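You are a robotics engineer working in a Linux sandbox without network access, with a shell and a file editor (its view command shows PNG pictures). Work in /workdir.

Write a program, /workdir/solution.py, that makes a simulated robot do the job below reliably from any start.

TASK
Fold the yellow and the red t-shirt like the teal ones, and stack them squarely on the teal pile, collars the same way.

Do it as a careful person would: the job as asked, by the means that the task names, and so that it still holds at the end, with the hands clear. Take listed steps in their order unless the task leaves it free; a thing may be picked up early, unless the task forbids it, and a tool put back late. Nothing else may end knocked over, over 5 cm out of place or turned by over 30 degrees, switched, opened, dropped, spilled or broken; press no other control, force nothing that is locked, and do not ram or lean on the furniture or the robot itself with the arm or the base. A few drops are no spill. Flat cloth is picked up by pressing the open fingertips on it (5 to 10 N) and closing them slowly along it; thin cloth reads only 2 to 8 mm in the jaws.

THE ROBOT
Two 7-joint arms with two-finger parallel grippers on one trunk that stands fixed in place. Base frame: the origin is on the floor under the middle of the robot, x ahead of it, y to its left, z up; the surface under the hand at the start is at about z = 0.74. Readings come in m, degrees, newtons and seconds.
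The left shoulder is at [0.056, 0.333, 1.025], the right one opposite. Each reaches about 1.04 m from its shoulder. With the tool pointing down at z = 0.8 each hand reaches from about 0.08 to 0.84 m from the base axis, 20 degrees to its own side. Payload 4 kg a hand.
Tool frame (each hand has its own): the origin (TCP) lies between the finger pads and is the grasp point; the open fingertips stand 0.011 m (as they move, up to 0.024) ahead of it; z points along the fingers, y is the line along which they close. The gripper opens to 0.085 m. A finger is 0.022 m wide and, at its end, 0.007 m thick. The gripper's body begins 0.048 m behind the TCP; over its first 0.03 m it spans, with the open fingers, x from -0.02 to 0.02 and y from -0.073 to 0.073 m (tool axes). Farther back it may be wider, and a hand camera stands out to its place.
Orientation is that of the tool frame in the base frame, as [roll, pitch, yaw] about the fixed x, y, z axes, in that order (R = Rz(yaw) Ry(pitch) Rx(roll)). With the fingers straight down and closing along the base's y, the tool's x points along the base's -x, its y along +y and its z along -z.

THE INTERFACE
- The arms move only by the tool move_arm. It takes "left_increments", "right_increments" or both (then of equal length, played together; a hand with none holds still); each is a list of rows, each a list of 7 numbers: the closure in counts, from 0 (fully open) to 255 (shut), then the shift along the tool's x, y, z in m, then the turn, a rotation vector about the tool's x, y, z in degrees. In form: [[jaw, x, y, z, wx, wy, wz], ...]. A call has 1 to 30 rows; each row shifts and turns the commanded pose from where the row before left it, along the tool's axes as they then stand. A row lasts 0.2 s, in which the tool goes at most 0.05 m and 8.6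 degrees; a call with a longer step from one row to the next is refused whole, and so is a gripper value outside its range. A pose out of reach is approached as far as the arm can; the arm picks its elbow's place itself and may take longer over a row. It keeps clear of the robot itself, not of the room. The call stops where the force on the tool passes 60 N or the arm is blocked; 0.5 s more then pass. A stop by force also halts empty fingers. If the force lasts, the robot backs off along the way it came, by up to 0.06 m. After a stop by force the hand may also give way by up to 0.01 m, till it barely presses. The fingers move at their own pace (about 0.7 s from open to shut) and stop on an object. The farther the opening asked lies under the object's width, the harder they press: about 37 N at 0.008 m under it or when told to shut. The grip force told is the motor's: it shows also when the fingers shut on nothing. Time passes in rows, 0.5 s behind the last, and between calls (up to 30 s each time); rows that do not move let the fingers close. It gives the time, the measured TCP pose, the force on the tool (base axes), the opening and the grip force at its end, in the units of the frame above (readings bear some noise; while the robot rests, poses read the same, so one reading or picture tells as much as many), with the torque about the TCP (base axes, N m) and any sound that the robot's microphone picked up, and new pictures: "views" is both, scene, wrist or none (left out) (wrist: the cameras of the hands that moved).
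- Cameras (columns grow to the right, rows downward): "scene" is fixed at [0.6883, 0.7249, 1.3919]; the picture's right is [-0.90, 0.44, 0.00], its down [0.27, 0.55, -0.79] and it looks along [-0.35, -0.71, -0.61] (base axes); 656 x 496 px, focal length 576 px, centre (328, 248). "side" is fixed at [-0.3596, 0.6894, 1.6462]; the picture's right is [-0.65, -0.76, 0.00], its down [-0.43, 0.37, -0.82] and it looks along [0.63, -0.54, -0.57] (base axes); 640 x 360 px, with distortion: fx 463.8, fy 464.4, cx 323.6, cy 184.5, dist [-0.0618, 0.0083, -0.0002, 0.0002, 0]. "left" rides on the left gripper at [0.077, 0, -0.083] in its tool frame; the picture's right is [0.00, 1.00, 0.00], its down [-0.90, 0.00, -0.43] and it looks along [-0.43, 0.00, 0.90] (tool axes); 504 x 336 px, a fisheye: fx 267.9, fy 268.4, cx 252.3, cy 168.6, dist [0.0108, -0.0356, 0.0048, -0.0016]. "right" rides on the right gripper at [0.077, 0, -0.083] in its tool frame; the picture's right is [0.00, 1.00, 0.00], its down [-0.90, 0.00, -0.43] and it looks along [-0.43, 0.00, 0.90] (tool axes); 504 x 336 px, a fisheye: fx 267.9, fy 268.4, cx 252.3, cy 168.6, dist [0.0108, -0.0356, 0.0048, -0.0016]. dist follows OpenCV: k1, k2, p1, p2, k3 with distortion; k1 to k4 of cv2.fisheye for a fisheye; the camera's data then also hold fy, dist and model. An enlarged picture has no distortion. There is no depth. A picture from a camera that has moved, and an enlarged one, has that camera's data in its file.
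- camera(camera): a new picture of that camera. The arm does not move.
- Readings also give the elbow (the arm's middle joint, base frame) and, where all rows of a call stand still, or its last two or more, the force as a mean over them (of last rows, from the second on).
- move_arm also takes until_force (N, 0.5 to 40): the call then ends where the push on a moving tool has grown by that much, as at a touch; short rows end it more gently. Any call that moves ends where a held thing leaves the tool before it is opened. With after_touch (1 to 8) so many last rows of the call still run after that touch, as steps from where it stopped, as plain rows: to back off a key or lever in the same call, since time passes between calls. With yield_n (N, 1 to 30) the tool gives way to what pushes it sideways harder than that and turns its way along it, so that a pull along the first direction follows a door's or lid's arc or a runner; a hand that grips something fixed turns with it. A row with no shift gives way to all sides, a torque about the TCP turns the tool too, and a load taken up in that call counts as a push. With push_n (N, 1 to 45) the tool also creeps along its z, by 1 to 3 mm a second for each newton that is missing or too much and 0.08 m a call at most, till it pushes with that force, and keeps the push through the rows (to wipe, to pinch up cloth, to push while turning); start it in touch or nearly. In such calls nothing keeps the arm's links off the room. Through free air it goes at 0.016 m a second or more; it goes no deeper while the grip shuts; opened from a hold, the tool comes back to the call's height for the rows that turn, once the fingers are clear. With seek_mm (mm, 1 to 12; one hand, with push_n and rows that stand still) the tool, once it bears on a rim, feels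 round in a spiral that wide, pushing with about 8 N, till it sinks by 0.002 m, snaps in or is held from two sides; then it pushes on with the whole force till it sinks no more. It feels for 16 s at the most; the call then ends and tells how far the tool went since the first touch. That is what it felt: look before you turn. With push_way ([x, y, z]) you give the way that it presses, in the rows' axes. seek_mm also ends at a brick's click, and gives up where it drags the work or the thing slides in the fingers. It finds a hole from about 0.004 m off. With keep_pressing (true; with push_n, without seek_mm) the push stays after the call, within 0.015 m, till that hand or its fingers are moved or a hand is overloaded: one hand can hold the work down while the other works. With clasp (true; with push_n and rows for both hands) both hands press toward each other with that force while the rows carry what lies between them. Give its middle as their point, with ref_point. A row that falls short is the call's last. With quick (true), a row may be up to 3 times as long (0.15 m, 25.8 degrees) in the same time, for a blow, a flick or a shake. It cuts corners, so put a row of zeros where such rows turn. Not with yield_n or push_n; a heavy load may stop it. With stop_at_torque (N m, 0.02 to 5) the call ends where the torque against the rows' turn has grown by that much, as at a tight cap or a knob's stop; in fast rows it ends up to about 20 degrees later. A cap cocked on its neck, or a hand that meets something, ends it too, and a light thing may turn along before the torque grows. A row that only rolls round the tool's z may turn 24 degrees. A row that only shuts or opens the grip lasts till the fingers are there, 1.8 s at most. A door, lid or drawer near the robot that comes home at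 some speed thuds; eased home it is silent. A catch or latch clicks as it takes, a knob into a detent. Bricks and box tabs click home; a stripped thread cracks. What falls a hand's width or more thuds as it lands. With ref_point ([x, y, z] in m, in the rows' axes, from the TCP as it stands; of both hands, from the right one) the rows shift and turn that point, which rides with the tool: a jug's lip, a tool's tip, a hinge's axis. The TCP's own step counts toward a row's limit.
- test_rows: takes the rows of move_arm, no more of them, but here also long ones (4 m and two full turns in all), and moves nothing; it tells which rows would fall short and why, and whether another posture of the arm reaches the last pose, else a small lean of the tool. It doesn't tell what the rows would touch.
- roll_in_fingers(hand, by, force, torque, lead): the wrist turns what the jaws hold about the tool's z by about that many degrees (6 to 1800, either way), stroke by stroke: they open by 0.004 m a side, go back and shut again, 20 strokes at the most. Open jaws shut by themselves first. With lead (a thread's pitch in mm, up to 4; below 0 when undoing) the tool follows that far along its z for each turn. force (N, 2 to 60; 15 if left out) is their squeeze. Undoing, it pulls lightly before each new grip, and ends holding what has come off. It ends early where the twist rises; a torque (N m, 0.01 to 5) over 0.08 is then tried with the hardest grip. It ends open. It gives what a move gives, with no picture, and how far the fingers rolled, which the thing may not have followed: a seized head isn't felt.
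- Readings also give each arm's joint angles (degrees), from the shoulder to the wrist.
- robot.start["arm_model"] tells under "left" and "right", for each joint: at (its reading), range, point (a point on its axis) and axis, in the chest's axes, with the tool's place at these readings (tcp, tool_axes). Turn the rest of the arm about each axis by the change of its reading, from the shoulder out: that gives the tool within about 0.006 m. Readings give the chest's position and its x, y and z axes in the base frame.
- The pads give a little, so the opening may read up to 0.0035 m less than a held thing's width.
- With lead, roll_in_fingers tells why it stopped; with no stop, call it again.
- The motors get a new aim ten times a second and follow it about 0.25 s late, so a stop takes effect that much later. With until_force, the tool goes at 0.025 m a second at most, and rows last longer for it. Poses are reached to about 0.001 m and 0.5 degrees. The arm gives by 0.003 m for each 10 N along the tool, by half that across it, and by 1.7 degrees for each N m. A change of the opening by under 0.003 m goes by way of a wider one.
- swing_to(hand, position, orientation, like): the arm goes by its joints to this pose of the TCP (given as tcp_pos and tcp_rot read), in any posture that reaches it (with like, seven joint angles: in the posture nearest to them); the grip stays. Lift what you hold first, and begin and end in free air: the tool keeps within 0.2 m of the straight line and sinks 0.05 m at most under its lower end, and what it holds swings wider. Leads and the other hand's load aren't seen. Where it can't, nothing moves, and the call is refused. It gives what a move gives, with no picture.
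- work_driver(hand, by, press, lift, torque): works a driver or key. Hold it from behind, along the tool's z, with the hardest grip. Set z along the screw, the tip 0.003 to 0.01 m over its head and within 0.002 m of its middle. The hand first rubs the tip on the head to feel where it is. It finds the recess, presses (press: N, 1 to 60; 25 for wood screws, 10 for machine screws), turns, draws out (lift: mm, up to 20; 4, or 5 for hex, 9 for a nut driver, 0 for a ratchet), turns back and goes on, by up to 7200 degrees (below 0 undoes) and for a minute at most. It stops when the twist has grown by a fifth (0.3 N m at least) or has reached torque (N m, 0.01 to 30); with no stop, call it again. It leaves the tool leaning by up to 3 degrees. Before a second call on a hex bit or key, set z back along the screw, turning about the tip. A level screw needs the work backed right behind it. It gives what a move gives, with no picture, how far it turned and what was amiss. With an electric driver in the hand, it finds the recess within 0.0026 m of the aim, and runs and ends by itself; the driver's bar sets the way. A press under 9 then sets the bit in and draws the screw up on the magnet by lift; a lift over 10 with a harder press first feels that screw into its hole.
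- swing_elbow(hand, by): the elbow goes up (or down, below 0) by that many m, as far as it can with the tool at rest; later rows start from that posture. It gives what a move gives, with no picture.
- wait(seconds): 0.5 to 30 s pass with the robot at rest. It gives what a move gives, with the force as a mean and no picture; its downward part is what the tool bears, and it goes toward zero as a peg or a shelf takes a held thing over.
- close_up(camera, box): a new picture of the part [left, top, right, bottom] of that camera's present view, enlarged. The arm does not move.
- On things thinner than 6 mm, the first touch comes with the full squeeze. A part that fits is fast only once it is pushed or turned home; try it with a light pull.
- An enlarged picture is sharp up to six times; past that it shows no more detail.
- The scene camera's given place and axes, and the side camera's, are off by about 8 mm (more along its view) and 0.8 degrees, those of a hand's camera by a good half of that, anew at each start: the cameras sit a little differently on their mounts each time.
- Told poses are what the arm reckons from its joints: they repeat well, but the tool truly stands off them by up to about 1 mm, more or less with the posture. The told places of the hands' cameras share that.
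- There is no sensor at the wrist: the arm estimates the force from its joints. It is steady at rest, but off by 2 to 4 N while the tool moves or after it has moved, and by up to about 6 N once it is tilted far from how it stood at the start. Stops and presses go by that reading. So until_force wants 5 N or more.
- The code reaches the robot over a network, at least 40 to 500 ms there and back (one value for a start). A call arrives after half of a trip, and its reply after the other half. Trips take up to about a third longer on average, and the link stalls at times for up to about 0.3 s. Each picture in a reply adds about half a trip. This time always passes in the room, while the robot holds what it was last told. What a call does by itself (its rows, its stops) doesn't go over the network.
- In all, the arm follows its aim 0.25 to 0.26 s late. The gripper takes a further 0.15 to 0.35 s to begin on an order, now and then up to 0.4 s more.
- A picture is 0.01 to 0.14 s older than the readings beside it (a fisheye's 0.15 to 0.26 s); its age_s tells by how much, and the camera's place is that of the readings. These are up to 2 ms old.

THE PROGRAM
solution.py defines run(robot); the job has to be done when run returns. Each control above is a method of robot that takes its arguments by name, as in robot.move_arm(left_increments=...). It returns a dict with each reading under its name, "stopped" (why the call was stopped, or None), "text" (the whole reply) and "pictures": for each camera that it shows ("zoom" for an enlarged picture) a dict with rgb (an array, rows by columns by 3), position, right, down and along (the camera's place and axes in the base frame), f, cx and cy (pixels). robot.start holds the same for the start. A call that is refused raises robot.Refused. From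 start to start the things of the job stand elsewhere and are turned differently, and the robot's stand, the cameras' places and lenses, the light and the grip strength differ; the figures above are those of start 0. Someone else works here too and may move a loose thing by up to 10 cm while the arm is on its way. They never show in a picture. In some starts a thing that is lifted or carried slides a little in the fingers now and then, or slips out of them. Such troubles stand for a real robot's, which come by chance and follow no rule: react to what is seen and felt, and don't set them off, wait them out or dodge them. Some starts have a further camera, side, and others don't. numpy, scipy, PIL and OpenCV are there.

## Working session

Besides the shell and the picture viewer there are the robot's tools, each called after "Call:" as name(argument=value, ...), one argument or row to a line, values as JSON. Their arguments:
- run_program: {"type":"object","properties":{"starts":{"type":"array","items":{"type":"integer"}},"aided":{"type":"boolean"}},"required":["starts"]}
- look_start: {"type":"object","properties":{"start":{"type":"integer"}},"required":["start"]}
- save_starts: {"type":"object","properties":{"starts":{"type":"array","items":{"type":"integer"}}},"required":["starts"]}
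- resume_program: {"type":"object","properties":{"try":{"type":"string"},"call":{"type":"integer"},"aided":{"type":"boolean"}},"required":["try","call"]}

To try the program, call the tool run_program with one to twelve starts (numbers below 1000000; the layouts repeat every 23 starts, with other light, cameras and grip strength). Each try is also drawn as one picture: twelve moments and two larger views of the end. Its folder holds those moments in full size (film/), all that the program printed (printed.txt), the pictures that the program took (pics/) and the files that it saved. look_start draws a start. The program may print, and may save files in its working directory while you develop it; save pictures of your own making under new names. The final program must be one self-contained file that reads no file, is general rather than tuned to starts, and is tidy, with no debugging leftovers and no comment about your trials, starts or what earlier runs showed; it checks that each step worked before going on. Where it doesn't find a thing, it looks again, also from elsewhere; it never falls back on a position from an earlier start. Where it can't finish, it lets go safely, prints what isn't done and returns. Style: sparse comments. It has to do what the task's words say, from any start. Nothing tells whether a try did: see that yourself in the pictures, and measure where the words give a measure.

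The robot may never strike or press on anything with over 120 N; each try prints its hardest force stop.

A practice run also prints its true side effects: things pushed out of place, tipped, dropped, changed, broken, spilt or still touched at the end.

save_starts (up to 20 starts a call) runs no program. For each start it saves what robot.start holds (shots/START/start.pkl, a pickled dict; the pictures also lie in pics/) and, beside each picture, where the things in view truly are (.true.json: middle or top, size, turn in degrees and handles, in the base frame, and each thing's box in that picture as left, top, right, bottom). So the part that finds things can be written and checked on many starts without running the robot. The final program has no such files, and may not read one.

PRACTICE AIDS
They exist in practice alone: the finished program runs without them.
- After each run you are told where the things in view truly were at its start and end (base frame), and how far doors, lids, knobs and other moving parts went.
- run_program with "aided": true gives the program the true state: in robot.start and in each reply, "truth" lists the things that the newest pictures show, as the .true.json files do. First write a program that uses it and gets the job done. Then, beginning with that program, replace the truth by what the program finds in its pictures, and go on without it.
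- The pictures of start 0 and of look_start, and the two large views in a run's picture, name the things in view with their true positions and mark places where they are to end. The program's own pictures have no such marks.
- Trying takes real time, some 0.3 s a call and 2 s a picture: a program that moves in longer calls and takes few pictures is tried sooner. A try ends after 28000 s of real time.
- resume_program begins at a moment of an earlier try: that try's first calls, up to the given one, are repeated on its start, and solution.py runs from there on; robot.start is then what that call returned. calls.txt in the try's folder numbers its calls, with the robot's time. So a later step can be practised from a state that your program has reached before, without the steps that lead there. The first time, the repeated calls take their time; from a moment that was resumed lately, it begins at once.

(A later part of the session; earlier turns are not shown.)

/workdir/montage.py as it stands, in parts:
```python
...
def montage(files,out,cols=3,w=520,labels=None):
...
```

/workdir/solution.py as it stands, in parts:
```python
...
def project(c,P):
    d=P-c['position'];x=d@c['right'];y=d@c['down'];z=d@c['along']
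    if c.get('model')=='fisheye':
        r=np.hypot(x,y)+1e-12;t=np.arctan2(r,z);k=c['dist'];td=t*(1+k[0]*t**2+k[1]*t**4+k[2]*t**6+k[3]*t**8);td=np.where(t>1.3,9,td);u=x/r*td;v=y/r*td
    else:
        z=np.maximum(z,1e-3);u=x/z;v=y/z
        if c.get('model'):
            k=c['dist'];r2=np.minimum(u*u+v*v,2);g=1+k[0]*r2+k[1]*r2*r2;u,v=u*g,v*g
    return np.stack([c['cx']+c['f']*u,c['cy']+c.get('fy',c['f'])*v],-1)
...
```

View /workdir/tmp/m.png

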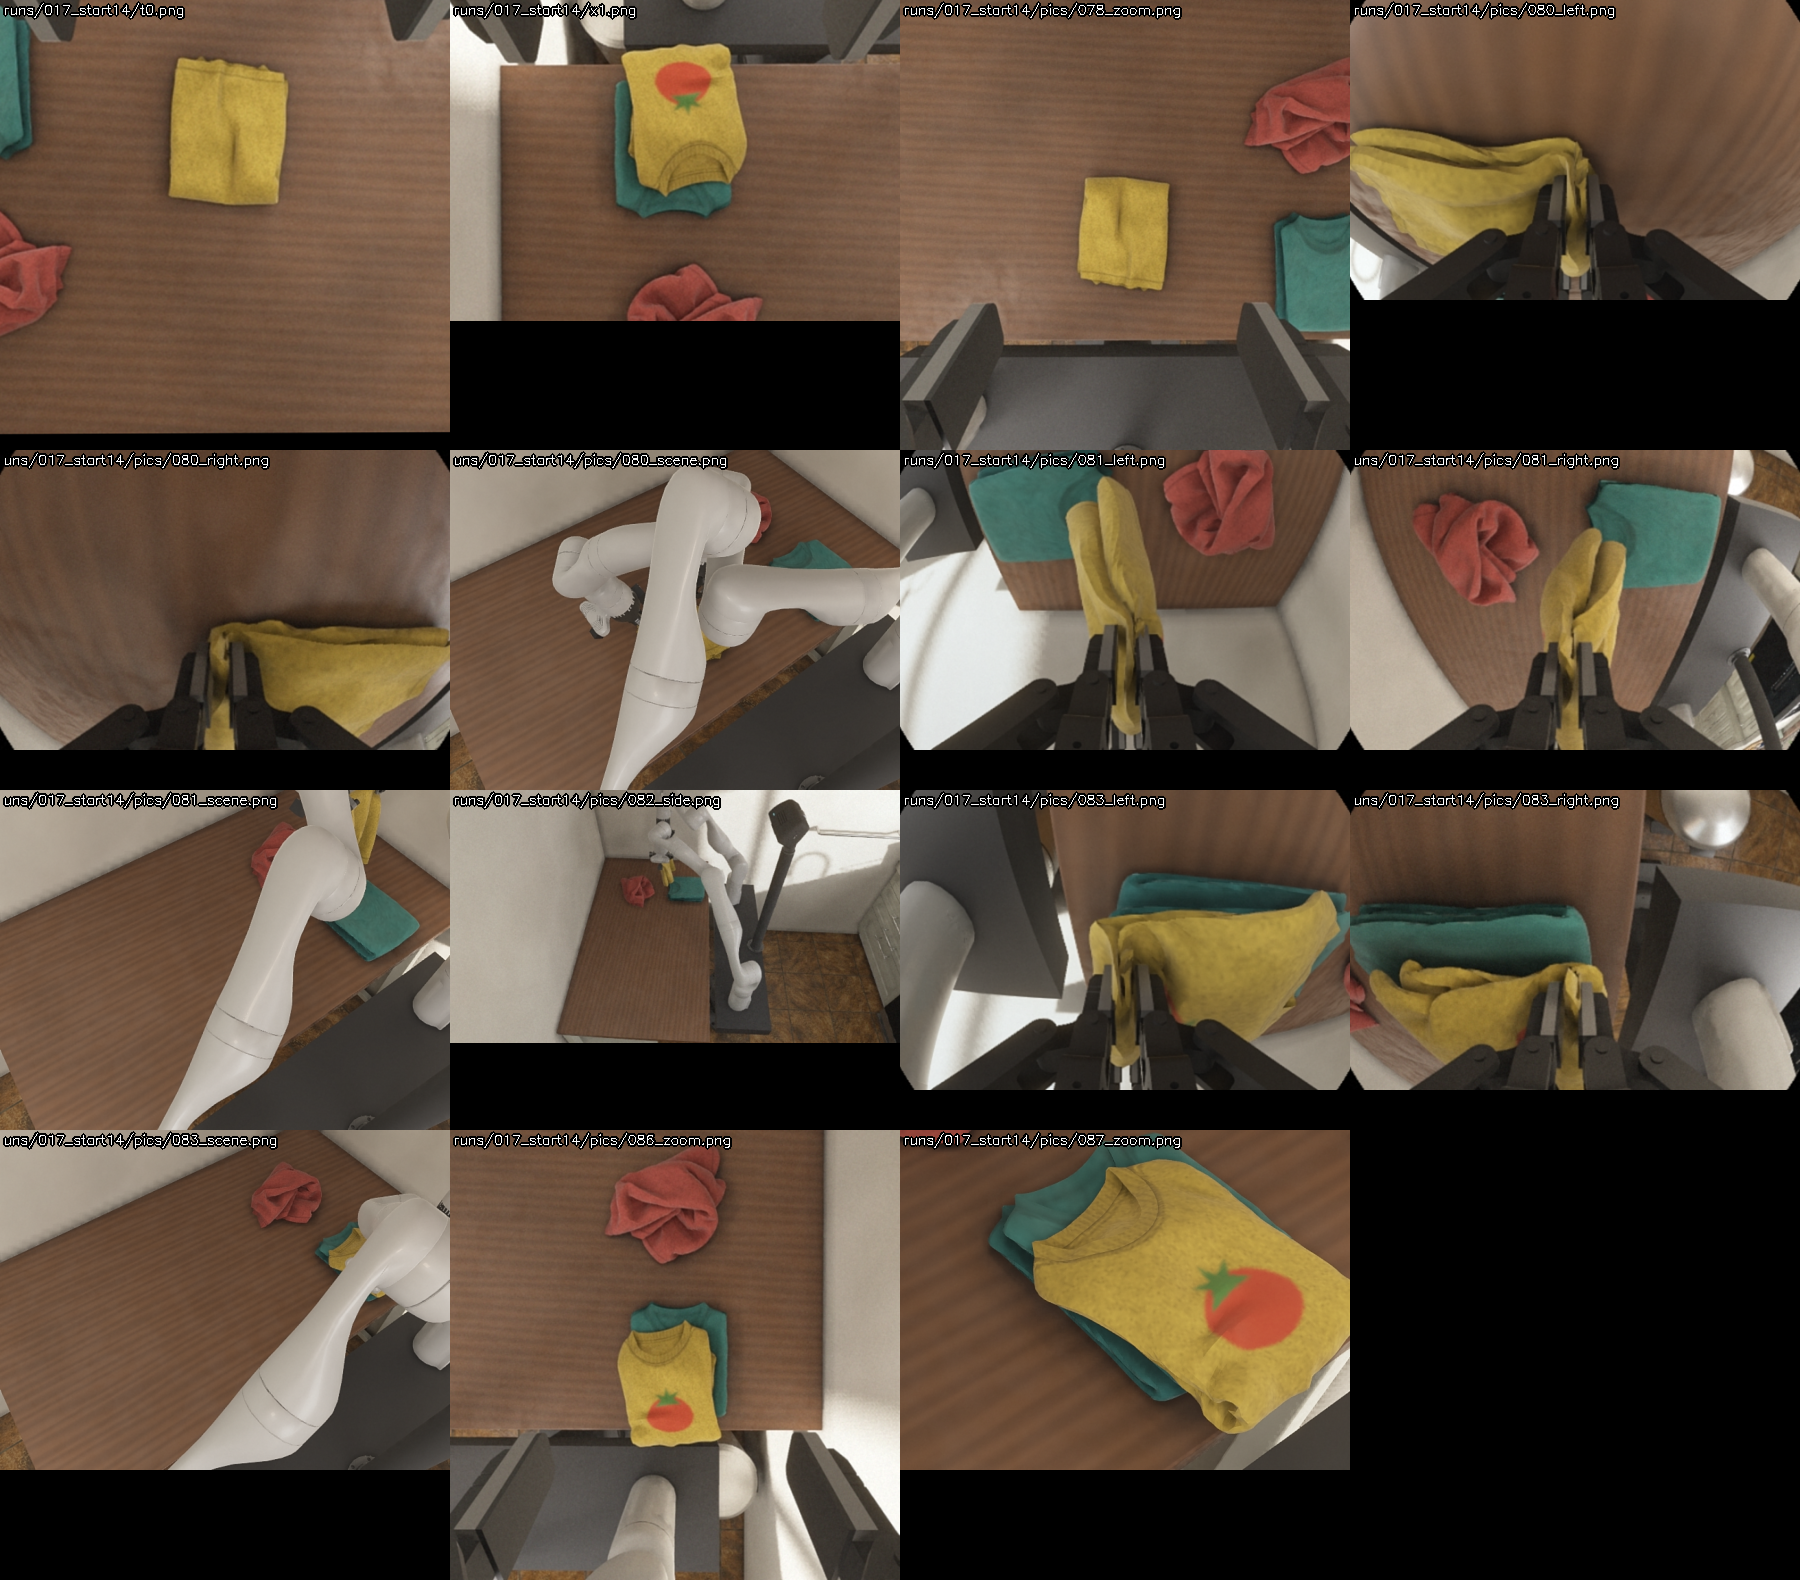

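```bash
cd /workdir
cat > dev/chk_col.py <<'EOF'
import pickle,cv2,numpy as np,sys,os
sys.path.insert(0,'.');from montage import montage
ims=[];lab=[]
for s in sorted(os.listdir('shots'),key=int):
    st=pickle.load(open(f'shots/{s}/start.pkl','rb'))
    for c in ('left','right'):
        rgb=st['pictures'][c]['rgb'];L=np.log(cv2.GaussianBlur(rgb.astype(np.float32),(0,0),1.0)+6)
        ch=np.dstack([L[...,0]-L[...,1],L[...,1]-L[...,2]]);t=np.median(ch[190:330,170:330].reshape(-1,2),0);d=ch-t
        n=d@[-.59,.81];a=d@[.81,.59]
        Y=(n>.3)&(a>-.25);R=(n<-.22)&(a>-.1);T=(a<-.55)&(n>.15)
        f=lambda m:np.round([np.median(n[m]),np.median(a[m])],2) if m.sum()>300 else None
        print(s,c,np.round(t,2),int(np.median(rgb[190:330,170:330,0])),f(Y),f(R),f(T))
        o=rgb.copy();o[Y]=(255,255,0);o[R]=(255,0,0);o[T]=(0,255,255);ims.append(o[...,::-1].copy());lab.append(s+c)
montage(ims,'tmp/m.png',8,240,lab)
EOF
python3 dev/chk_col.py
```

```text
0 left [0.28 0.27] 122 [0.46 0.19] [-0.32  0.23] None
0 right [0.27 0.26] 116 [0.43 0.19] [-0.33  0.24] [ 0.3  -0.69]
1 left [0.27 0.25] 130 [0.43 0.13] [-0.29  0.16] None
1 right [0.28 0.25] 124 [0.44 0.17] [-0.29  0.16] [ 0.3  -0.73]
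2 left [0.27 0.27] 117 [0.43 0.15] [-0.34  0.19] [ 0.23 -0.69]
2 right [0.31 0.27] 106 [0.42 0.16] [-0.34  0.21] [ 0.29 -0.71]
3 left [0.26 0.21] 112 [0.46 0.21] [-0.32  0.23] None
3 right [0.27 0.24] 103 [0.45 0.2 ] [-0.32  0.21] [ 0.31 -0.72]
4 left [0.3  0.24] 168 [0.46 0.16] [-0.32  0.21] None
4 right [0.28 0.28] 101 [0.45 0.18] [-0.33  0.22] [ 0.29 -0.7 ]
5 left [0.28 0.28] 119 [0.45 0.18] [-0.33  0.21] None
5 right [0.26 0.22] 88 [0.46 0.21] [-0.34  0.22] [ 0.3  -0.72]
6 left [0.28 0.25] 141 [0.46 0.16] None None
6 right [0.33 0.3 ] 111 [0.43 0.17] [-0.33  0.22] [ 0.29 -0.7 ]
7 left [0.27 0.3 ] 121 [0.44 0.16] [-0.31  0.17] None
7 right [0.27 0.25] 133 [0.46 0.24] [-0.31  0.19] [ 0.29 -0.7 ]
8 left [0.32 0.26] 120 [0.46 0.17] [-0.33  0.22] None
8 right [0.33 0.33] 110 [0.42 0.16] [-0.32  0.19] [ 0.29 -0.72]
9 left [0.29 0.27] 119 [0.42 0.12] [-0.31  0.18] None
9 right [0.29 0.25] 129 [0.45 0.22] [-0.3   0.17] [ 0.31 -0.73]
10 left [0.18 0.2 ] 125 [0.42 0.14] [-0.31  0.19] None
10 right [0.34 0.27] 166 [0.41 0.16] [-0.31  0.21] [ 0.28 -0.68]
11 left [0.27 0.27] 131 [0.45 0.17] None None
11 right [0.31 0.32] 121 [0.43 0.17] [-0.33  0.17] [ 0.28 -0.73]
12 left [0.29 0.29] 120 [0.45 0.17] [-0.33  0.2 ] [ 0.25 -0.7 ]
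12 right [0.29 0.29] 100 [0.43 0.18] [-0.33  0.23] [ 0.3  -0.71]
13 left [0.32 0.29] 119 [0.47 0.2 ] [-0.32  0.24] None
13 right [0.35 0.31] 111 [0.45 0.2 ] [-0.33  0.24] [ 0.29 -0.7 ]
14 left [0.26 0.24] 132 [0.47 0.19] [-0.32  0.24] None
14 right [0.3  0.26] 102 [0.44 0.18] [-0.33  0.25] [ 0.3 -0.7]
15 left [0.25 0.27] 159 [0.42 0.14] [-0.31  0.21] None
15 right [0.31 0.34] 128 [0.46 0.18] [-0.32  0.22] [ 0.3 -0.7]
16 left [0.24 0.18] 109 [0.43 0.14] [-0.32  0.23] None
16 right [0.31 0.24] 134 [0.45 0.19] [-0.32  0.22] [ 0.28 -0.68]
17 left [0.3  0.25] 135 [0.46 0.19] [-0.32  0.25] None
17 right [0.3  0.28] 119 [0.42 0.17] [-0.32  0.22] [ 0.3  -0.71]
18 left [0.3 0.3] 132 [0.44 0.15] [-0.32  0.19] None
18 right [0.25 0.28] 114 [0.41 0.16] [-0.32  0.19] [ 0.3  -0.72]
19 left [0.22 0.2 ] 117 [0.42 0.17] [-0.33  0.21] None
19 right [0.26 0.21] 116 [0.43 0.16] [-0.32  0.19] [ 0.31 -0.73]
20 left [0.3 0.3] 102 [0.46 0.18] [-0.33  0.21] None
20 right [0.29 0.27] 97 [0.45 0.2 ] [-0.33  0.23] [ 0.31 -0.73]
21 left [0.3  0.27] 108 [0.44 0.15] [-0.31  0.17] None
21 right [0.28 0.25] 109 [0.46 0.21] [-0.32  0.2 ] [ 0.3  -0.72]
22 left [0.35 0.34] 156 [0.45 0.14] [-0.31  0.2 ] None
22 right [0.34 0.33] 161 [0.46 0.15] [-0.31  0.21] [ 0.29 -0.7 ]
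```

View /workdir/tmp/m.png

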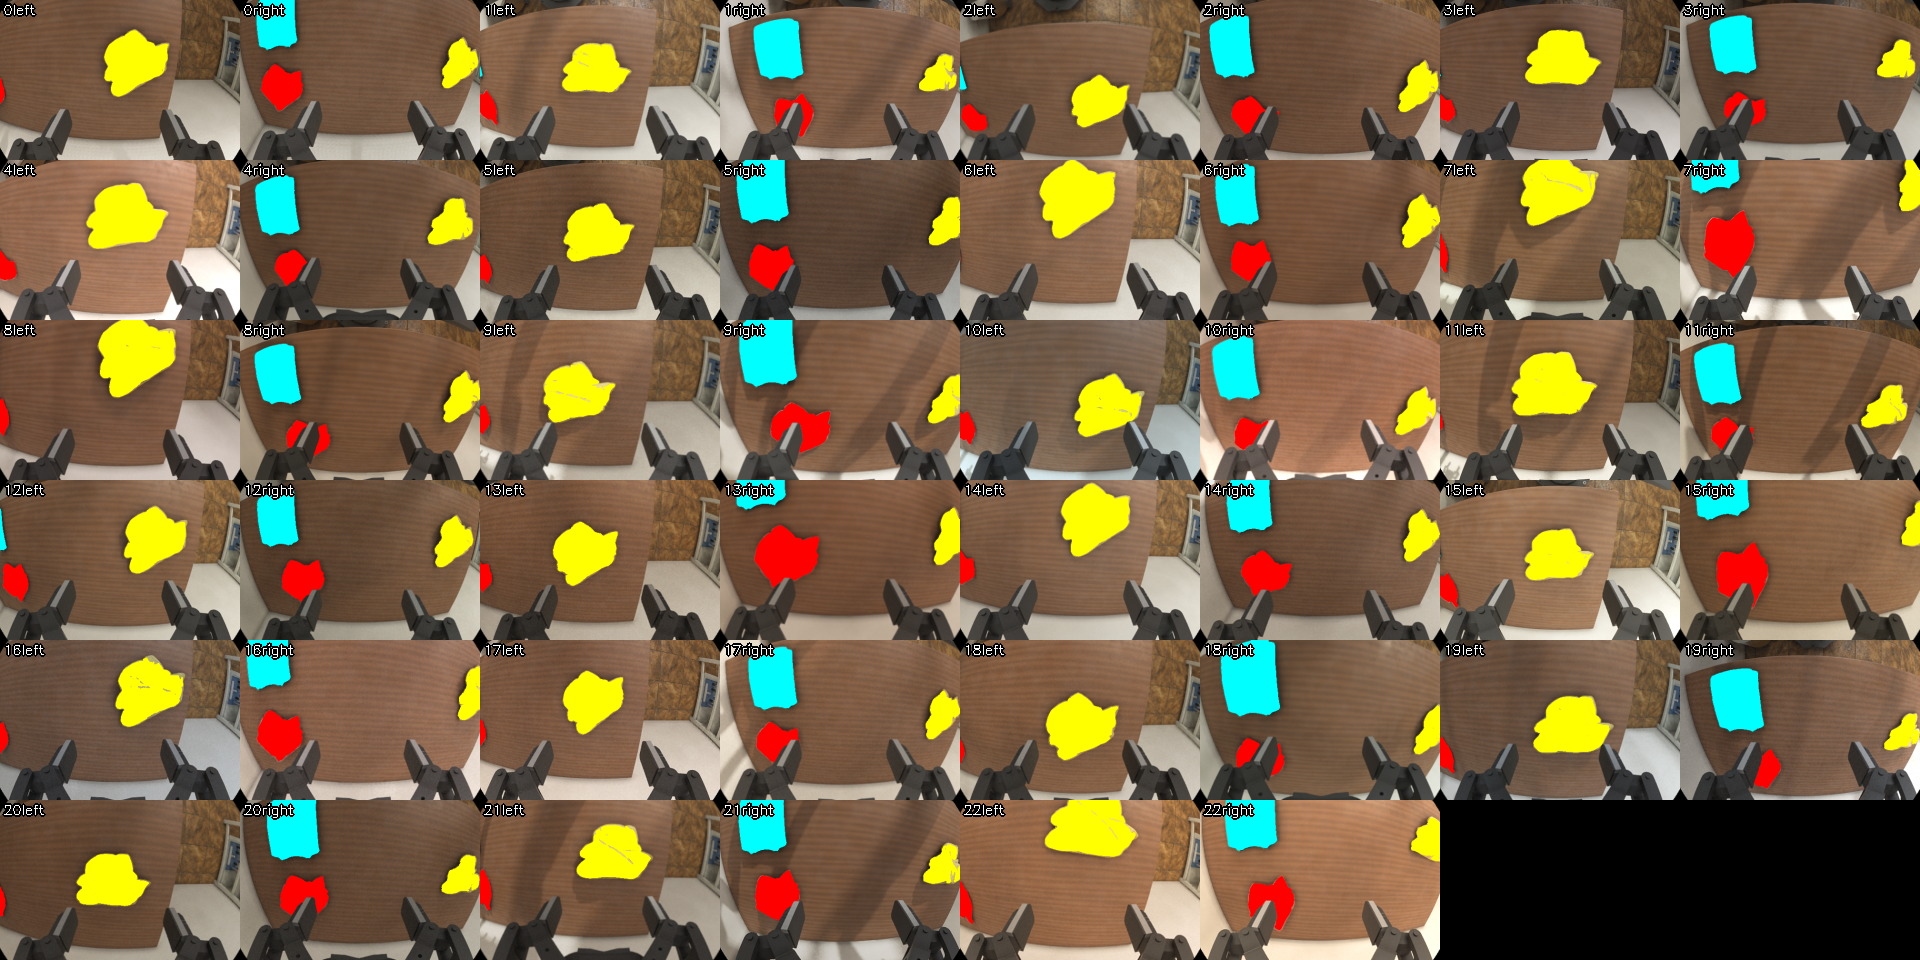

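```bash
cd /workdir && mkdir -p src && cat > src/a_arms.py <<'EOF'
"""Spreads out the yellow and the red t-shirt, folds them and stacks them on the teal pile."""
import itertools

import cv2
import numpy as np
from scipy import ndimage, optimize
from scipy.spatial.transform import Rotation

HANDS = LEFT, RIGHT = "left", "right"
SIDE = {LEFT: 1, RIGHT: -1}
KEEP = np.nan
OPEN = 0.085
UPPER_ARM, FOREARM, WRIST_TO_TIP = 0.42, 0.314, 0.334


class Mishap(Exception):
    """A step did not work; the job goes on from a new look."""


def unit(vector):
    return np.asarray(vector, float) / (np.linalg.norm(vector) + 1e-12)


def toward(degrees):
    return np.array([np.cos(np.radians(degrees)), np.sin(np.radians(degrees))])


def bearing(vector):
    return np.degrees(np.arctan2(vector[1], vector[0]))


def across(vector):
    return np.array([-vector[1], vector[0]])


def wrap(degrees, period=360):
    return (degrees + period / 2) % period - period / 2


def way(at=(KEEP, KEEP), height=KEEP, heading=KEEP, lean=(KEEP, KEEP), gap=KEEP):
    """A waypoint: the fingertips' place and height over the table, the side that the camera
    is on, how far and which way the fingers point off the vertical, and their opening."""
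    return np.array([*at, height, heading, *lean, gap], float)


def tilt(lean):
    return Rotation.from_rotvec([lean[1], -lean[0], 0], degrees=True)


class Arms:
    """Turns waypoints into rows of move_arm."""

    def __init__(self, robot):
        self.robot = robot
        self.state = robot.start
        self.table = 0.74
        chest = np.array(self.state["chest position"])
        self.shoulder = {h: chest + robot.start["arm_model"][h]["point"][1] for h in HANDS}
        self.way = {h: way(heading=-180 * SIDE[h], gap=OPEN) for h in HANDS}
        self.pose = {}
        for hand in HANDS:
            self.adopt_reading(hand)

    def adopt_reading(self, hand):
        place = np.array(self.state[hand + "_tcp_pos"])
        turn = Rotation.from_euler("xyz", self.state[hand + "_tcp_rot"], degrees=True)
        along = turn.apply([0, 0, 1])
        lean = unit(along[:2]) * np.degrees(np.arccos(np.clip(-along[2], -1, 1)))
        heading, gap = self.way[hand][[3, 6]]
        heading += wrap(bearing((tilt(lean).inv() * turn).apply([1, 0, 0])) - heading)
        tip = place + self.tip_offset(turn, gap)
        self.way[hand] = way(tip[:2], tip[2] - self.table, heading, lean, gap)
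        self.pose[hand] = place, turn

    @staticmethod
    def tip_offset(turn, gap):
        x, y, z = turn.as_matrix().T
        lowest_corner = 0.010 * abs(x[2]) + (gap / 2 + 0.005) * abs(y[2])
        return z * (0.024 - 0.013 * (gap / OPEN) ** 2.7) - [0, 0, lowest_corner]

    def strain(self, hand, tip, lean):
        """1 where the arm is overstretched, -1 where it is cramped, else 0."""
        slant = np.radians(np.hypot(*lean))
        along = np.append(unit(lean) * np.sin(slant), -np.cos(slant))
        wrist = tip - WRIST_TO_TIP * along - self.shoulder[hand]
        distance = np.linalg.norm(wrist)
        if distance > 0.715:
            return 1
        if distance < 0.275 or np.hypot(*wrist[:2]) < 0.12:
            return -1
        out = wrist / distance
        foot = (UPPER_ARM ** 2 - FOREARM ** 2 + distance ** 2) / (2 * distance)
        elbow = out * foot + unit([0, 0, 1] - out * out[2]) * np.sqrt(UPPER_ARM ** 2 - foot ** 2)
        return int(unit(wrist - elbow) @ along < np.cos(np.radians(108)))

    def reachable_lean(self, hand, at, height, lean=(0, 0)):
        tip, lean = np.append(at, self.table + height), np.array(lean, float)
        outward = self.strain(hand, tip, lean) * unit(at - self.shoulder[hand][:2])
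        for extra in np.arange(0, 90, 0.5):
            if not self.strain(hand, tip, lean + extra * outward):
                break
        return lean + extra * outward

    def tool_pose(self, hand, point):
        lean = self.reachable_lean(hand, point[:2], point[2], point[4:6])
        turn = tilt(lean) * Rotation.from_euler("xz", [180, point[3]], degrees=True)
        return point[:3] + [0, 0, self.table] - self.tip_offset(turn, point[6]), turn

    def rows_to(self, hand, goal, count):
        place, turn = self.pose[hand]
        rows = []
        for point in np.linspace(self.way[hand], goal, count + 1)[1:]:
            new_place, new_turn = self.tool_pose(hand, point)
            rows.append([round(255 * (1 - point[6] / OPEN)), *turn.inv().apply(new_place - place),
                         *(turn.inv() * new_turn).as_rotvec(degrees=True)])
            place, turn = new_place, new_turn
        return np.array(rows, float)

    def plan(self, step, hands, pace):
        goals = {h: step.get(h, way()) for h in hands}
        goals = {h: np.where(np.isnan(goals[h]), self.way[h], goals[h]) for h in hands}
        count = max(step.get("rows", 1), *(int(abs(goals[h] - self.way[h])[3] / 30) for h in hands))
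        while count < 120:
            rows = {h: self.rows_to(h, goals[h], count) for h in hands}
            both = np.vstack(list(rows.values()))
            excess = max(np.linalg.norm(both[:, 1:4], axis=1).max() / 0.048,
                         np.linalg.norm(both[:, 4:], axis=1).max() / 8.4) / pace
            if excess <= 1:
                ways = {h: np.linspace(self.way[h], goals[h], count + 1)[1:] for h in hands}
                for hand in hands:
                    self.way[hand], self.pose[hand] = goals[hand], self.tool_pose(hand, goals[hand])
                return [{h: (rows[h][i].tolist(), ways[h][i]) for h in hands} for i in range(count)]
            count = max(count + 1, int(count * min(excess, 2)))
        raise Mishap("no way to the pose")

    def move(self, *steps, **options):
        """Each step maps hands to waypoints, and "rows" to the least number of rows to take."""
        hands = [h for h in HANDS if any(h in step for step in steps)]
        reached = dict(self.way)
        try:
            pace = 2.5 if options.get("quick") else 1
            rows = [row for step in steps for row in self.plan(step, hands, pace)]
            for first in range(0, len(rows), 30):
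                call = rows[first:first + 30]
                increments = {h + "_increments": [row[h][0] for row in call] for h in hands}
                self.state = self.robot.move_arm(**increments, **options)
                for hand in hands:
                    reached[hand] = way(heading=call[len(call) // 2][hand][1][3], gap=call[-1][hand][1][6])
                if self.state["stopped"]:
                    raise Mishap(self.state["stopped"])
            if any(np.linalg.norm(self.pose[h][0] - self.state[h + "_tcp_pos"]) > 0.02 for h in hands):
                raise Mishap("the arm fell short")
        except (Mishap, self.robot.Refused) as trouble:
            self.way = reached
            for hand in hands:
                self.adopt_reading(hand)
            if "until_force" not in options:
                raise Mishap(str(trouble)) from None

    def at(self, hand):
        return self.way[hand][:2].copy()

    def holds(self, hand):
        return self.state[hand + "_gripper_width"] > 0.001

    def heading_for(self, hand, at, closing, turn=0, away=(0, 0)):
        """Of the two headings that close the fingers along a line, the one that suits the wrist."""
        middle = bearing(at - self.shoulder[hand][:2])
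        nearest = middle + wrap(bearing(closing) + 90 - middle, 180)

        def cost(heading):
            twist = max(abs(heading - middle), abs(heading + turn - middle))
            return twist + 10 * max(twist - 125, 0) - 100 * toward(heading) @ away

        return min(nearest + np.array([-180, 0, 180]), key=cost)


EOF
cat > src/b_eyes.py <<'EOF'
PIXEL = 0.001


def project(picture, points):
    ray = points - np.float32(picture["position"])
    x, y, z = (ray @ np.float32(picture[axis]) for axis in ("right", "down", "along"))
    if picture.get("model") == "fisheye":
        radius = np.hypot(x, y) + 1e-9
        angle = np.minimum(np.arctan2(radius, z), 1.4)
        scale = angle * np.polyval([*picture["dist"][::-1], 1], angle ** 2) / radius
    else:
        scale = 1 / np.maximum(z, 1e-3)
    columns = picture["cx"] + picture["f"] * x * scale
    rows = picture["cy"] + picture.get("fy", picture["f"]) * y * scale
    return np.float32(columns), np.float32(rows)


class View:
    """A picture laid out on a level plane: rows run along the base's x, columns along its y."""

    def __init__(self, picture, low, high, level, table_tint=None, pixel=PIXEL):
        self.low, self.pixel = np.array(low, float), pixel
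        x, y = np.float32(np.mgrid[low[0]:high[0]:pixel, low[1]:high[1]:pixel])
        columns, rows = project(picture, np.dstack([x, y, np.full_like(x, level)]))
        self.rgb = cv2.remap(picture["rgb"], columns, rows, cv2.INTER_CUBIC)
        self.seen = self.rgb.any(axis=2)
        log = np.log(cv2.GaussianBlur(np.float32(self.rgb), (0, 0), 1.2) + 6)
        tint = log[..., :2] - log[..., 1:]
        sample = tint[::4, ::4][self.seen[::4, ::4]]
        if table_tint is not None:
            sample = np.vstack([sample[np.linalg.norm(sample - table_tint, axis=1) < 0.15], table_tint])
        self.table_tint = np.float32(np.median(sample, axis=0))
        # Glare and shade change the table's warmth but hardly its hue.
        self.hue = (tint - self.table_tint) @ np.float32([-0.62, 0.78])
        self.warmth = (tint - self.table_tint) @ np.float32([0.78, 0.62])

    def likeness(self, colour):
        if colour == "yellow":
            return np.where(self.warmth > -0.25, self.hue / 0.44, 0)
        if colour == "red":
            return np.where(self.warmth > -0.12, self.hue / -0.32, 0)
        return np.minimum(self.warmth / -0.7, self.hue / 0.28)

    def find(self, colour):
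        likeness = self.likeness(colour)
        mask = cv2.morphologyEx(np.uint8((likeness > 0.5) & self.seen), cv2.MORPH_OPEN, np.ones((3, 3)))
        labels, _ = ndimage.label(cv2.morphologyEx(mask, cv2.MORPH_CLOSE, np.ones((5, 5))))
        sizes = np.bincount(labels[(likeness > 0.7) & (labels > 0)], minlength=1)
        if sizes.max() * self.pixel ** 2 < 0.004:
            return None
        return Patch(self, ndimage.binary_fill_holes(labels == sizes.argmax()))

    def sample(self, image, points):
        cells = np.moveaxis((np.asarray(points) - self.low) / self.pixel, -1, 0)
        return ndimage.map_coordinates(image, cells, output=np.float32, order=1, mode="nearest")


class Patch:
    """The silhouette of a piece of cloth."""

    def __init__(self, view, mask):
        self.view, self.mask = view, mask
        contour = max(cv2.findContours(np.uint8(mask), cv2.RETR_EXTERNAL, cv2.CHAIN_APPROX_NONE)[0], key=len)
        outline = view.low + contour[:, 0, ::-1] * view.pixel
        self.outline = ndimage.gaussian_filter1d(outline, 2, axis=0, mode="wrap")
        self.points = view.low + np.argwhere(mask[::2, ::2]) * 2 * view.pixel
        self.centre = self.points.mean(axis=0)
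        self.area = mask.sum() * view.pixel ** 2
        self.low, self.high = self.outline.min(axis=0), self.outline.max(axis=0)
        self.whole = not (mask & ~ndimage.binary_erosion(view.seen | mask, iterations=4)).any()

    def extreme(self, direction):
        return self.outline[np.argmax(self.outline @ direction)]

    def diameter(self):
        ends = [(self.extreme(toward(a)), self.extreme(-toward(a))) for a in range(0, 180, 3)]
        return max(ends, key=lambda pair: np.linalg.norm(pair[0] - pair[1]))

    def grip(self, point):
        """A point of the outline with the direction that leads from it into the cloth."""
        around = self.points[np.linalg.norm(self.points - point, axis=1) < 0.045]
        return point, unit(around.mean(axis=0) - point)


class Eyes:
    """Looks at the table from above with the hands' cameras."""

    def __init__(self, robot, arms):
        self.robot, self.arms = robot, arms
        self.offset = {h: np.zeros(2) for h in HANDS}
        self.middle = (arms.at(LEFT) + arms.at(RIGHT)) / 2
        self.tint = {h: View(robot.start["pictures"][h], self.middle - 0.15, self.middle + 0.15,
                             arms.table).table_tint for h in HANDS}

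    def view(self, hand, picture, low, high, height, pixel=PIXEL):
        shift = self.offset[hand] @ [picture["right"], picture["down"]]
        picture = {**picture, "position": picture["position"] + shift}
        DEV.view(hand, picture, low, high, self.arms.table + height, self.tint[hand], pixel)  # DEV
        return View(picture, low, high, self.arms.table + height, self.tint[hand], pixel)

    def hover(self, hand, over, heading=0, height=0.48):
        """Holds the camera over a place, looking down, and takes the other hand aside."""
        other = LEFT if hand == RIGHT else RIGHT
        aside = self.middle[1] + 0.45 * SIDE[other]
        if SIDE[other] * (aside - over[1]) < 0.4:
            aside = over[1] + 0.4 * SIDE[other]
        steps = {hand: way(over - 0.03 * toward(heading), height, heading, 26 * toward(heading), OPEN),
                 other: way((0.42, aside), 0.3, 0, (0, 0))}
        self.arms.move(steps, {"rows": 1}, quick=True)

    def wide_view(self, hand):
        picture = self.robot.camera(camera=hand)["pictures"][hand]
        y = picture["position"][1]
        return picture, self.view(hand, picture, (0.1, y - 0.8), (1.1, y + 0.8), 0.025, 0.003)

    def search(self, colour):
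        for forward, hand in itertools.product((0, 0.17, -0.12), (RIGHT, LEFT)):
            self.hover(hand, self.middle + [forward, 0.2 * SIDE[hand]])
            patch = self.wide_view(hand)[1].find(colour)
            if patch:
                return patch
        raise Mishap(f"nothing {colour} is in sight")

    def calibrate(self, hand, colour, over):
        """A thing must lie at the same place when the camera is turned half round."""
        centres, axes = [], []
        for heading in (-90 * SIDE[hand], 90 * SIDE[hand]):
            self.hover(hand, over, heading + bearing(over - self.arms.shoulder[hand][:2]), 0.42)
            picture, view = self.wide_view(hand)
            patch = view.find(colour)
            if not patch or not patch.whole:
                return False
            centres.append(patch.centre)
            axes.append(np.array([picture["right"], picture["down"]])[:, :2].T)
        offset = np.linalg.solve(axes[0] - axes[1], centres[1] - centres[0])
        DEV.say("calib", hand, offset)  # DEV
        if np.linalg.norm(offset) > 0.02:
            return False
        self.offset[hand] += offset
        return True

    def close_view(self, hand, low, high, height):
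        y = (low[1] + high[1]) / 2
        self.hover(hand, np.array([low[0] + 0.07, y]))
        lens = self.robot.start["pictures"][hand]
        box = [lens["cx"] - 0.52 * lens["f"], 0, lens["cx"] + 0.52 * lens["f"], lens["cy"] + 0.3 * lens["f"]]
        picture = self.robot.close_up(camera=hand, box=[int(b) for b in box])["pictures"]["zoom"]
        return self.view(hand, picture, (low[0] - 0.08, y - 0.34), (low[0] + 0.56, y + 0.34), height)

    def look(self, colour, low, high, hand=None, height=0.005):
        """The silhouette of the cloth that is expected between two corners."""
        patch = None
        for _ in range(3):
            far_left = (low[1] + high[1]) / 2 > self.middle[1] + 0.12
            patch = self.close_view(hand or (LEFT if far_left else RIGHT), low, high, height).find(colour)
            if patch and patch.whole and patch.low[0] > low[0] - 0.035:
                break
            patch = patch or self.search(colour)
            low, high = patch.low, patch.high
        return patch


EOF
cat > src/dev.py <<'EOF'
import os, pickle, time, traceback
cv2.setNumThreads(1)
class Dev:
    def __init__(s):
        s.f=None;s.truth={};s.n=0;s.calls=0;s.t0=time.time();s.last=None;s.k=0
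        try: s.start=int(os.getcwd().split('start')[-1])
        except Exception: s.start=-1
    def say(s,*a):
        if s.start<0: return
        if s.f is None: s.f=open('log.txt','w',buffering=1)
        print(*[np.round(x,3).tolist() if isinstance(x,(np.ndarray,float,np.floating)) else x for x in a],file=s.f)
    def view(s,hand,picture,low,high,level,tint,pixel):
        s.last=(picture,low,high,level,tint,pixel)
    def show(s,tag,patch,marks=(),lines=(),**extra):
        if s.start<0: return
        s.k+=1;name=f'v{s.k:02d}_{tag}';v=patch.view;im=v.rgb[...,::-1].copy()
        px=lambda p:tuple(int(round(q)) for q in ((np.array(p)-v.low)/v.pixel)[::-1])
        for l in lines: cv2.polylines(im,[np.array([px(p) for p in l])],True,(255,255,255),1,cv2.LINE_AA)
        for p,n in marks: cv2.circle(im,px(p),5,(255,60,0),2);cv2.line(im,px(p),px(p+0.03*np.array(n)),(255,60,0),2)
        cv2.imwrite(name+'.jpg',im)
        pickle.dump(dict(view=s.last,truth=s.truth,**extra),open(name+'.pkl','wb'))
        s.say('SHOW',name,'call',s.calls,'area',patch.area,extra)
    def wrap(s,robot):
        class P:
            start=robot.start;Refused=robot.Refused
            def __getattr__(p,name):
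                def f(**k):
                    try: st=getattr(robot,name)(**k)
                    except robot.Refused as e: s.say('REFUSED',name,str(e));raise
                    s.calls+=1
                    for t in st.get('truth') or []: s.truth[t['name'].split()[0]+(str(round(t['centre'][2],2)) if 'teal' in t['name'] else '')]=t
                    if name=='move_arm':
                        s.say(f"  [{s.calls}] n{len(k.get('left_increments') or k.get('right_increments'))} t={st['time']} real={time.time()-s.t0:.0f}",*[f"{h[0]} {np.round(st[h+'_tcp_pos'],3)} e{np.round((st[h+'_tcp_pos']-s.arms.pose[h][0])*1000).astype(int)} w{st[h+'_gripper_width']*1000:.1f} F{np.round(st[h+'_contact_force']).astype(int)}" for h in ('left','right') if h+'_increments' in k],
                          *[l[:200] for l in st['text'].split('\n') if not l.startswith(('left_','right_','time','chest','left joints','right joints','truth'))])
                    return st
                return f
        return P()
DEV=Dev()
EOF
cat > src/j1.py <<'EOF'
class Job:
    def __init__(self, robot):
        self.arms = Arms(robot)
        DEV.arms = self.arms  # DEV
        self.eyes = Eyes(robot, self.arms)

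    def survey(self):
        pile = self.eyes.search("teal")
        self.eyes.calibrate(RIGHT, "teal", pile.centre)
        self.pile = self.eyes.look("teal", pile.low, pile.high, height=0.03)
        DEV.show("pile", self.pile, centre=self.pile.centre)
        self.heaps = {c: self.eyes.search(c) for c in ("yellow", "red")}
        self.near = self.pile.low[0] - 0.01
        y = max(min(0, self.heaps["yellow"].high[1] - 0.27), self.pile.high[1] + 0.3)
        self.centre = np.array([self.near + 0.22, y])
        self.eyes.middle = self.centre
        spot = np.array([self.near + 0.15, self.pile.high[1] + 0.18])
        self.arms.move({RIGHT: way(spot, 0.15, 0, (0, 0), 0)}, {RIGHT: way(height=0.03)}, quick=True)
        self.arms.move({RIGHT: way(height=-0.03), "rows": 25}, until_force=7)
        DEV.say("touch", self.arms.way[RIGHT], self.centre)
        self.arms.move({RIGHT: way(height=0.15)}, quick=True)

    def shove(self, start, goal, turn):
        arms = self.arms
        hand = min(HANDS, key=lambda h: max(np.linalg.norm(p - arms.shoulder[h][:2]) for p in (start, goal)))
        heading = bearing((start + goal) / 2 - arms.shoulder[hand][:2]) + 90 * (-1 if turn > 0 else 1)
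        other = LEFT if hand == RIGHT else RIGHT
        arms.move({hand: way(start, 0.14, heading, (0, 0), OPEN), other: way((0.42, self.centre[1] + 0.45 * SIDE[other]), 0.3, 0, (0, 0))}, {hand: way(height=0.05)}, quick=True)
        arms.move({hand: way(height=0.003), "rows": 10}, until_force=7)
        arms.move({hand: way((start[0], goal[1]))}, {hand: way(goal, heading=heading + turn)}, {hand: way(height=0.13)})

    def pinch(self, grips, turn=0, bite=0.03, gap=0.048):
        arms = self.arms
        above, down, touch, shut = {}, {}, {}, {"rows": 6}
        middle = np.mean([edge for edge, _ in grips.values()], axis=0)
        for hand, (edge, inward) in grips.items():
            away = unit(edge - middle) * (np.linalg.norm(edge - middle) < 0.16)
            heading = arms.heading_for(hand, edge, inward, turn, away)
            above[hand] = way(edge + inward * (bite - gap / 2), 0.11, heading, 10 * away, gap)
            down[hand] = way(height=0.03, lean=(0, 0))
            touch[hand] = way(height=0)
            shut[hand] = way(edge + inward * (bite - 0.002), gap=0)
        arms.move(above, {"rows": 1}, down, quick=True)
        arms.move(touch, {"rows": 1}, shut, {"rows": 2})
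        if not all(map(arms.holds, grips)):
            raise Mishap("a pinch missed the cloth")

    def lay(self, grips, end, travel):
        arms = self.arms
        line = across(travel) * np.sign(travel[0])
        turn = wrap(bearing(line) - bearing(grips[LEFT][0] - grips[RIGHT][0]))
        self.pinch(grips, turn, 0.035)
        half = np.linalg.norm(arms.at(LEFT) - arms.at(RIGHT)) / 2 - 0.005
        heading = {h: arms.way[h][3] + turn for h in HANDS}

        def both(back, height, **rest):
            return {h: way(end - back * travel + SIDE[h] * half * line, height, heading[h], (0, 0), **rest) for h in HANDS}

        arms.move({h: way(height=0.09) for h in HANDS}, both(0.36, 0.45))
        half = 0.29
        arms.move(both(0.36, 0.45), until_force=5, views="scene")
        half = np.linalg.norm(arms.at(LEFT) - arms.at(RIGHT)) / 2 - 0.003
        DEV.say("span", 2 * half)
        arms.move(both(0.47, 0.44), both(0.035, 0.04), both(0, 0.008))
        arms.move({**both(0, 0.008, gap=0.045), "rows": 2}, {"rows": 1}, both(-0.01, 0.11))

    def look(self, colour):
        return self.eyes.look(colour, (self.near, self.centre[1]), self.centre)

    def go(self):
        self.survey()
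        colour = "red" if DEV.start % 3 == 0 else "yellow"
        p = self.eyes.look(colour, self.heaps[colour].low, self.heaps[colour].high)
        a, b = p.diameter()
        DEV.show("heap", p, [p.grip(a), p.grip(b)])
        self.shove(p.centre, self.centre, wrap(90 - bearing(a - b), 180))
        self.eyes.calibrate(LEFT, colour, self.centre)
        p = self.look(colour)
        a, b = sorted(p.diameter(), key=lambda q: -q[1])
        g = {LEFT: p.grip(a), RIGHT: p.grip(b)}
        DEV.show("heap", p, g.values())
        self.lay(g, np.array([self.near + 0.5, self.centre[1]]), toward(0))
        for k in range(2):
            p = self.look(colour)
            g = {h: p.grip(p.extreme(toward(SIDE[h] * 140 if k == 0 else 12 + SIDE[h] * 45))) for h in HANDS}
            DEV.show("lay", p, g.values())
            self.arms.robot.close_up(camera=RIGHT, box=[170, 90, 330, 230])
            if k == 0:
                self.lay(g, np.array([self.near + 0.09, self.centre[1] - 0.06]), toward(192))


def run(robot):
    robot = DEV.wrap(robot)  # DEV
    try:
        Job(robot).go()
    except Exception:
        DEV.say(traceback.format_exc())
EOF
cat src/a_arms.py src/dev.py src/b_eyes.py src/j1.py > solution.py; python3 -c "
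import pickle;s=pickle.load(open('shots/14/start.pkl','rb'));print(s.keys());print({k:(v if k!='rgb' else 0) for k,v in s['pictures']['left'].items()})"
```

```text
dict_keys(['stopped', 'text', 'time', 'left_tcp_pos', 'left_tcp_rot', 'left_contact_force', 'left_wrist_torque', 'left_gripper_width', 'left_grasp_force', 'left_joint angles', 'left_elbow', 'right_tcp_pos', 'right_tcp_rot', 'right_contact_force', 'right_wrist_torque', 'right_gripper_width', 'right_grasp_force', 'right_joint angles', 'right_elbow', 'chest position', 'chest axes', 'pictures', 'arm_model'])
{'position': array([0.3956, 0.2701, 1.1442]), 'right': array([-6.0e-04,  1.0e+00,  1.1e-03]), 'down': array([9.027e-01, 1.000e-04, 4.303e-01]), 'along': array([ 0.4303,  0.0012, -0.9027]), 'f': 267.9, 'cx': 252.3, 'cy': 168.6, 'fy': 268.4, 'dist': array([ 0.0108, -0.0356,  0.0048, -0.0016]), 'model': 'fisheye', 'age_s': 0.239, 'rgb': 0}
```

Call:
run_program(
  starts=[24,25,30,38],
  aided=true,
)

```text
start 24: the program ran to its end; ended at 2 s after 1 calls; force stops 0; side effects: none; picture: runs/018_start24/film.png
truly, at the start (base frame, m): yellow t-shirt middle [0.526, 0.305, 0.766], its own corners (two of the hem, then the upper outer ends) [[0.541, 0.293, 0.741], [0.525, 0.358, 0.741], [0.515, 0.399, 0.745], [0.568, 0.215, 0.741]], the middle of its top edge [0.559, 0.415, 0.741], 24% lying open; red t-shirt middle [0.749, -0.368, 0.766], its own corners (two of the hem, then the upper outer ends) [[0.766, -0.359, 0.741], [0.7, -0.347, 0.741], [0.658, -0.34, 0.745], [0.848, -0.365, 0.741]], the middle of its top edge [0.661, -0.293, 0.741], 24% lying open; folded teal t-shirt middle [0.435, -0.385, 0.771], turned -89.0 degrees; folded teal t-shirt middle [0.445, -0.38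, 0.75], turned -91.0 degrees
truly, at the end (base frame, m): yellow t-shirt middle [0.526, 0.305, 0.766], its own corners (two of the hem, then the upper outer ends) [[0.541, 0.293, 0.741], [0.525, 0.358, 0.741], [0.515, 0.399, 0.745], [0.568, 0.215, 0.741]], the middle of its top edge [0.559, 0.415, 0.741], 24% lying open; red t-shirt middle [0.749, -0.368, 0.766], its own corners (two of the hem, then the upper outer ends) [[0.766, -0.359, 0.741], [0.7, -0.347, 0.741], [0.658, -0.34, 0.745], [0.848, -0.365, 0.741]], the middle of its top edge [0.661, -0.293, 0.741], 24% lying open

start 25: the program ran to its end; ended at 99 s after 44 calls; force stops 0; side effects: none; picture: runs/018_start25/film.png
truly, at the start (base frame, m): yellow t-shirt middle [0.634, 0.244, 0.766], its own corners (two of the hem, then the upper outer ends) [[0.653, 0.242, 0.741], [0.605, 0.288, 0.741], [0.574, 0.317, 0.745], [0.717, 0.19, 0.741]], the middle of its top edge [0.603, 0.354, 0.741], 24% lying open; red t-shirt middle [0.797, -0.461, 0.766], its own corners (two of the hem, then the upper outer ends) [[0.816, -0.467, 0.741], [0.778, -0.412, 0.741], [0.754, -0.377, 0.745], [0.868, -0.53, 0.741]], the middle of its top edge [0.79, -0.347, 0.741], 24% lying open; folded teal t-shirt middle [0.485, -0.484, 0.771], turned -89.0 degrees; folded teal t-shirt middle [0.495, -0.48, 0.75], turned -91.0 degrees
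truly, at the end (base frame, m): yellow t-shirt middle [0.631, 0.0, 0.744], its own corners (two of the hem, then the upper outer ends) [[0.435, -0.183, 0.751], [0.402, 0.102, 0.749], [0.691, 0.144, 0.741], [0.789, -0.198, 0.744]], the middle of its top edge [0.827, 0.045, 0.747], 91% lying open; red t-shirt middle [0.797, -0.461, 0.766], its own corners (two of the hem, then the upper outer ends) [[0.816, -0.467, 0.741], [0.778, -0.412, 0.741], [0.754, -0.377, 0.745], [0.868, -0.53, 0.741]], the middle of its top edge [0.79, -0.347, 0.741], 24% lying open

start 30: the program ran to its end; ended at 3 s after 1 calls; force stops 0; side effects: none; picture: runs/018_start30/film.png
truly, at the start (base frame, m): yellow t-shirt middle [0.394, 0.291, 0.766], its own corners (two of the hem, then the upper outer ends) [[0.413, 0.287, 0.741], [0.371, 0.339, 0.741], [0.344, 0.372, 0.745], [0.47, 0.228, 0.741]], the middle of its top edge [0.378, 0.405, 0.741], 24% lying open; red t-shirt middle [0.64, -0.368, 0.766], its own corners (two of the hem, then the upper outer ends) [[0.658, -0.362, 0.741], [0.595, -0.34, 0.741], [0.555, -0.327, 0.745], [0.738, -0.381, 0.741]], the middle of its top edge [0.565, -0.281, 0.741], 24% lying open; folded teal t-shirt middle [0.335, -0.385, 0.771], turned -89.0 degrees
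truly, at the end (base frame, m): yellow t-shirt middle [0.394, 0.291, 0.766], its own corners (two of the hem, then the upper outer ends) [[0.413, 0.287, 0.741], [0.371, 0.339, 0.741], [0.344, 0.372, 0.745], [0.47, 0.228, 0.741]], the middle of its top edge [0.378, 0.405, 0.741], 24% lying open; red t-shirt middle [0.64, -0.368, 0.766], its own corners (two of the hem, then the upper outer ends) [[0.658, -0.362, 0.741], [0.595, -0.34, 0.741], [0.555, -0.327, 0.745], [0.738, -0.381, 0.741]], the middle of its top edge [0.565, -0.281, 0.741], 24% lying open

start 38: the program ran to its end; ended at 2 s after 1 calls; force stops 0; side effects: none; picture: runs/018_start38/film.png
truly, at the start (base frame, m): yellow t-shirt middle [0.492, -0.038, 0.766], its own corners (two of the hem, then the upper outer ends) [[0.509, -0.048, 0.741], [0.485, 0.015, 0.741], [0.469, 0.054, 0.745], [0.545, -0.121, 0.741]], the middle of its top edge [0.511, 0.075, 0.741], 24% lying open; red t-shirt middle [0.71, -0.703, 0.766], its own corners (two of the hem, then the upper outer ends) [[0.727, -0.694, 0.741], [0.661, -0.68, 0.741], [0.62, -0.672, 0.745], [0.809, -0.704, 0.741]], the middle of its top edge [0.625, -0.625, 0.741], 24% lying open; folded teal t-shirt middle [0.385, -0.735, 0.771], turned -89.0 degrees; folded teal t-shirt middle [0.395, -0.731, 0.75], turned -91.0 degrees
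truly, at the end (base frame, m): yellow t-shirt middle [0.492, -0.038, 0.766], its own corners (two of the hem, then the upper outer ends) [[0.509, -0.048, 0.741], [0.485, 0.015, 0.741], [0.469, 0.054, 0.745], [0.545, -0.121, 0.741]], the middle of its top edge [0.511, 0.075, 0.741], 24% lying open; red t-shirt middle [0.71, -0.703, 0.766], its own corners (two of the hem, then the upper outer ends) [[0.727, -0.694, 0.741], [0.661, -0.68, 0.741], [0.62, -0.672, 0.745], [0.809, -0.704, 0.741]], the middle of its top edge [0.625, -0.625, 0.741], 24% lying open; folded teal t-shirt middle [0.385, -0.735, 0.771], turned -89.0 degrees; folded teal t-shirt middle [0.395, -0.731, 0.75], turned -91.0 degrees
```

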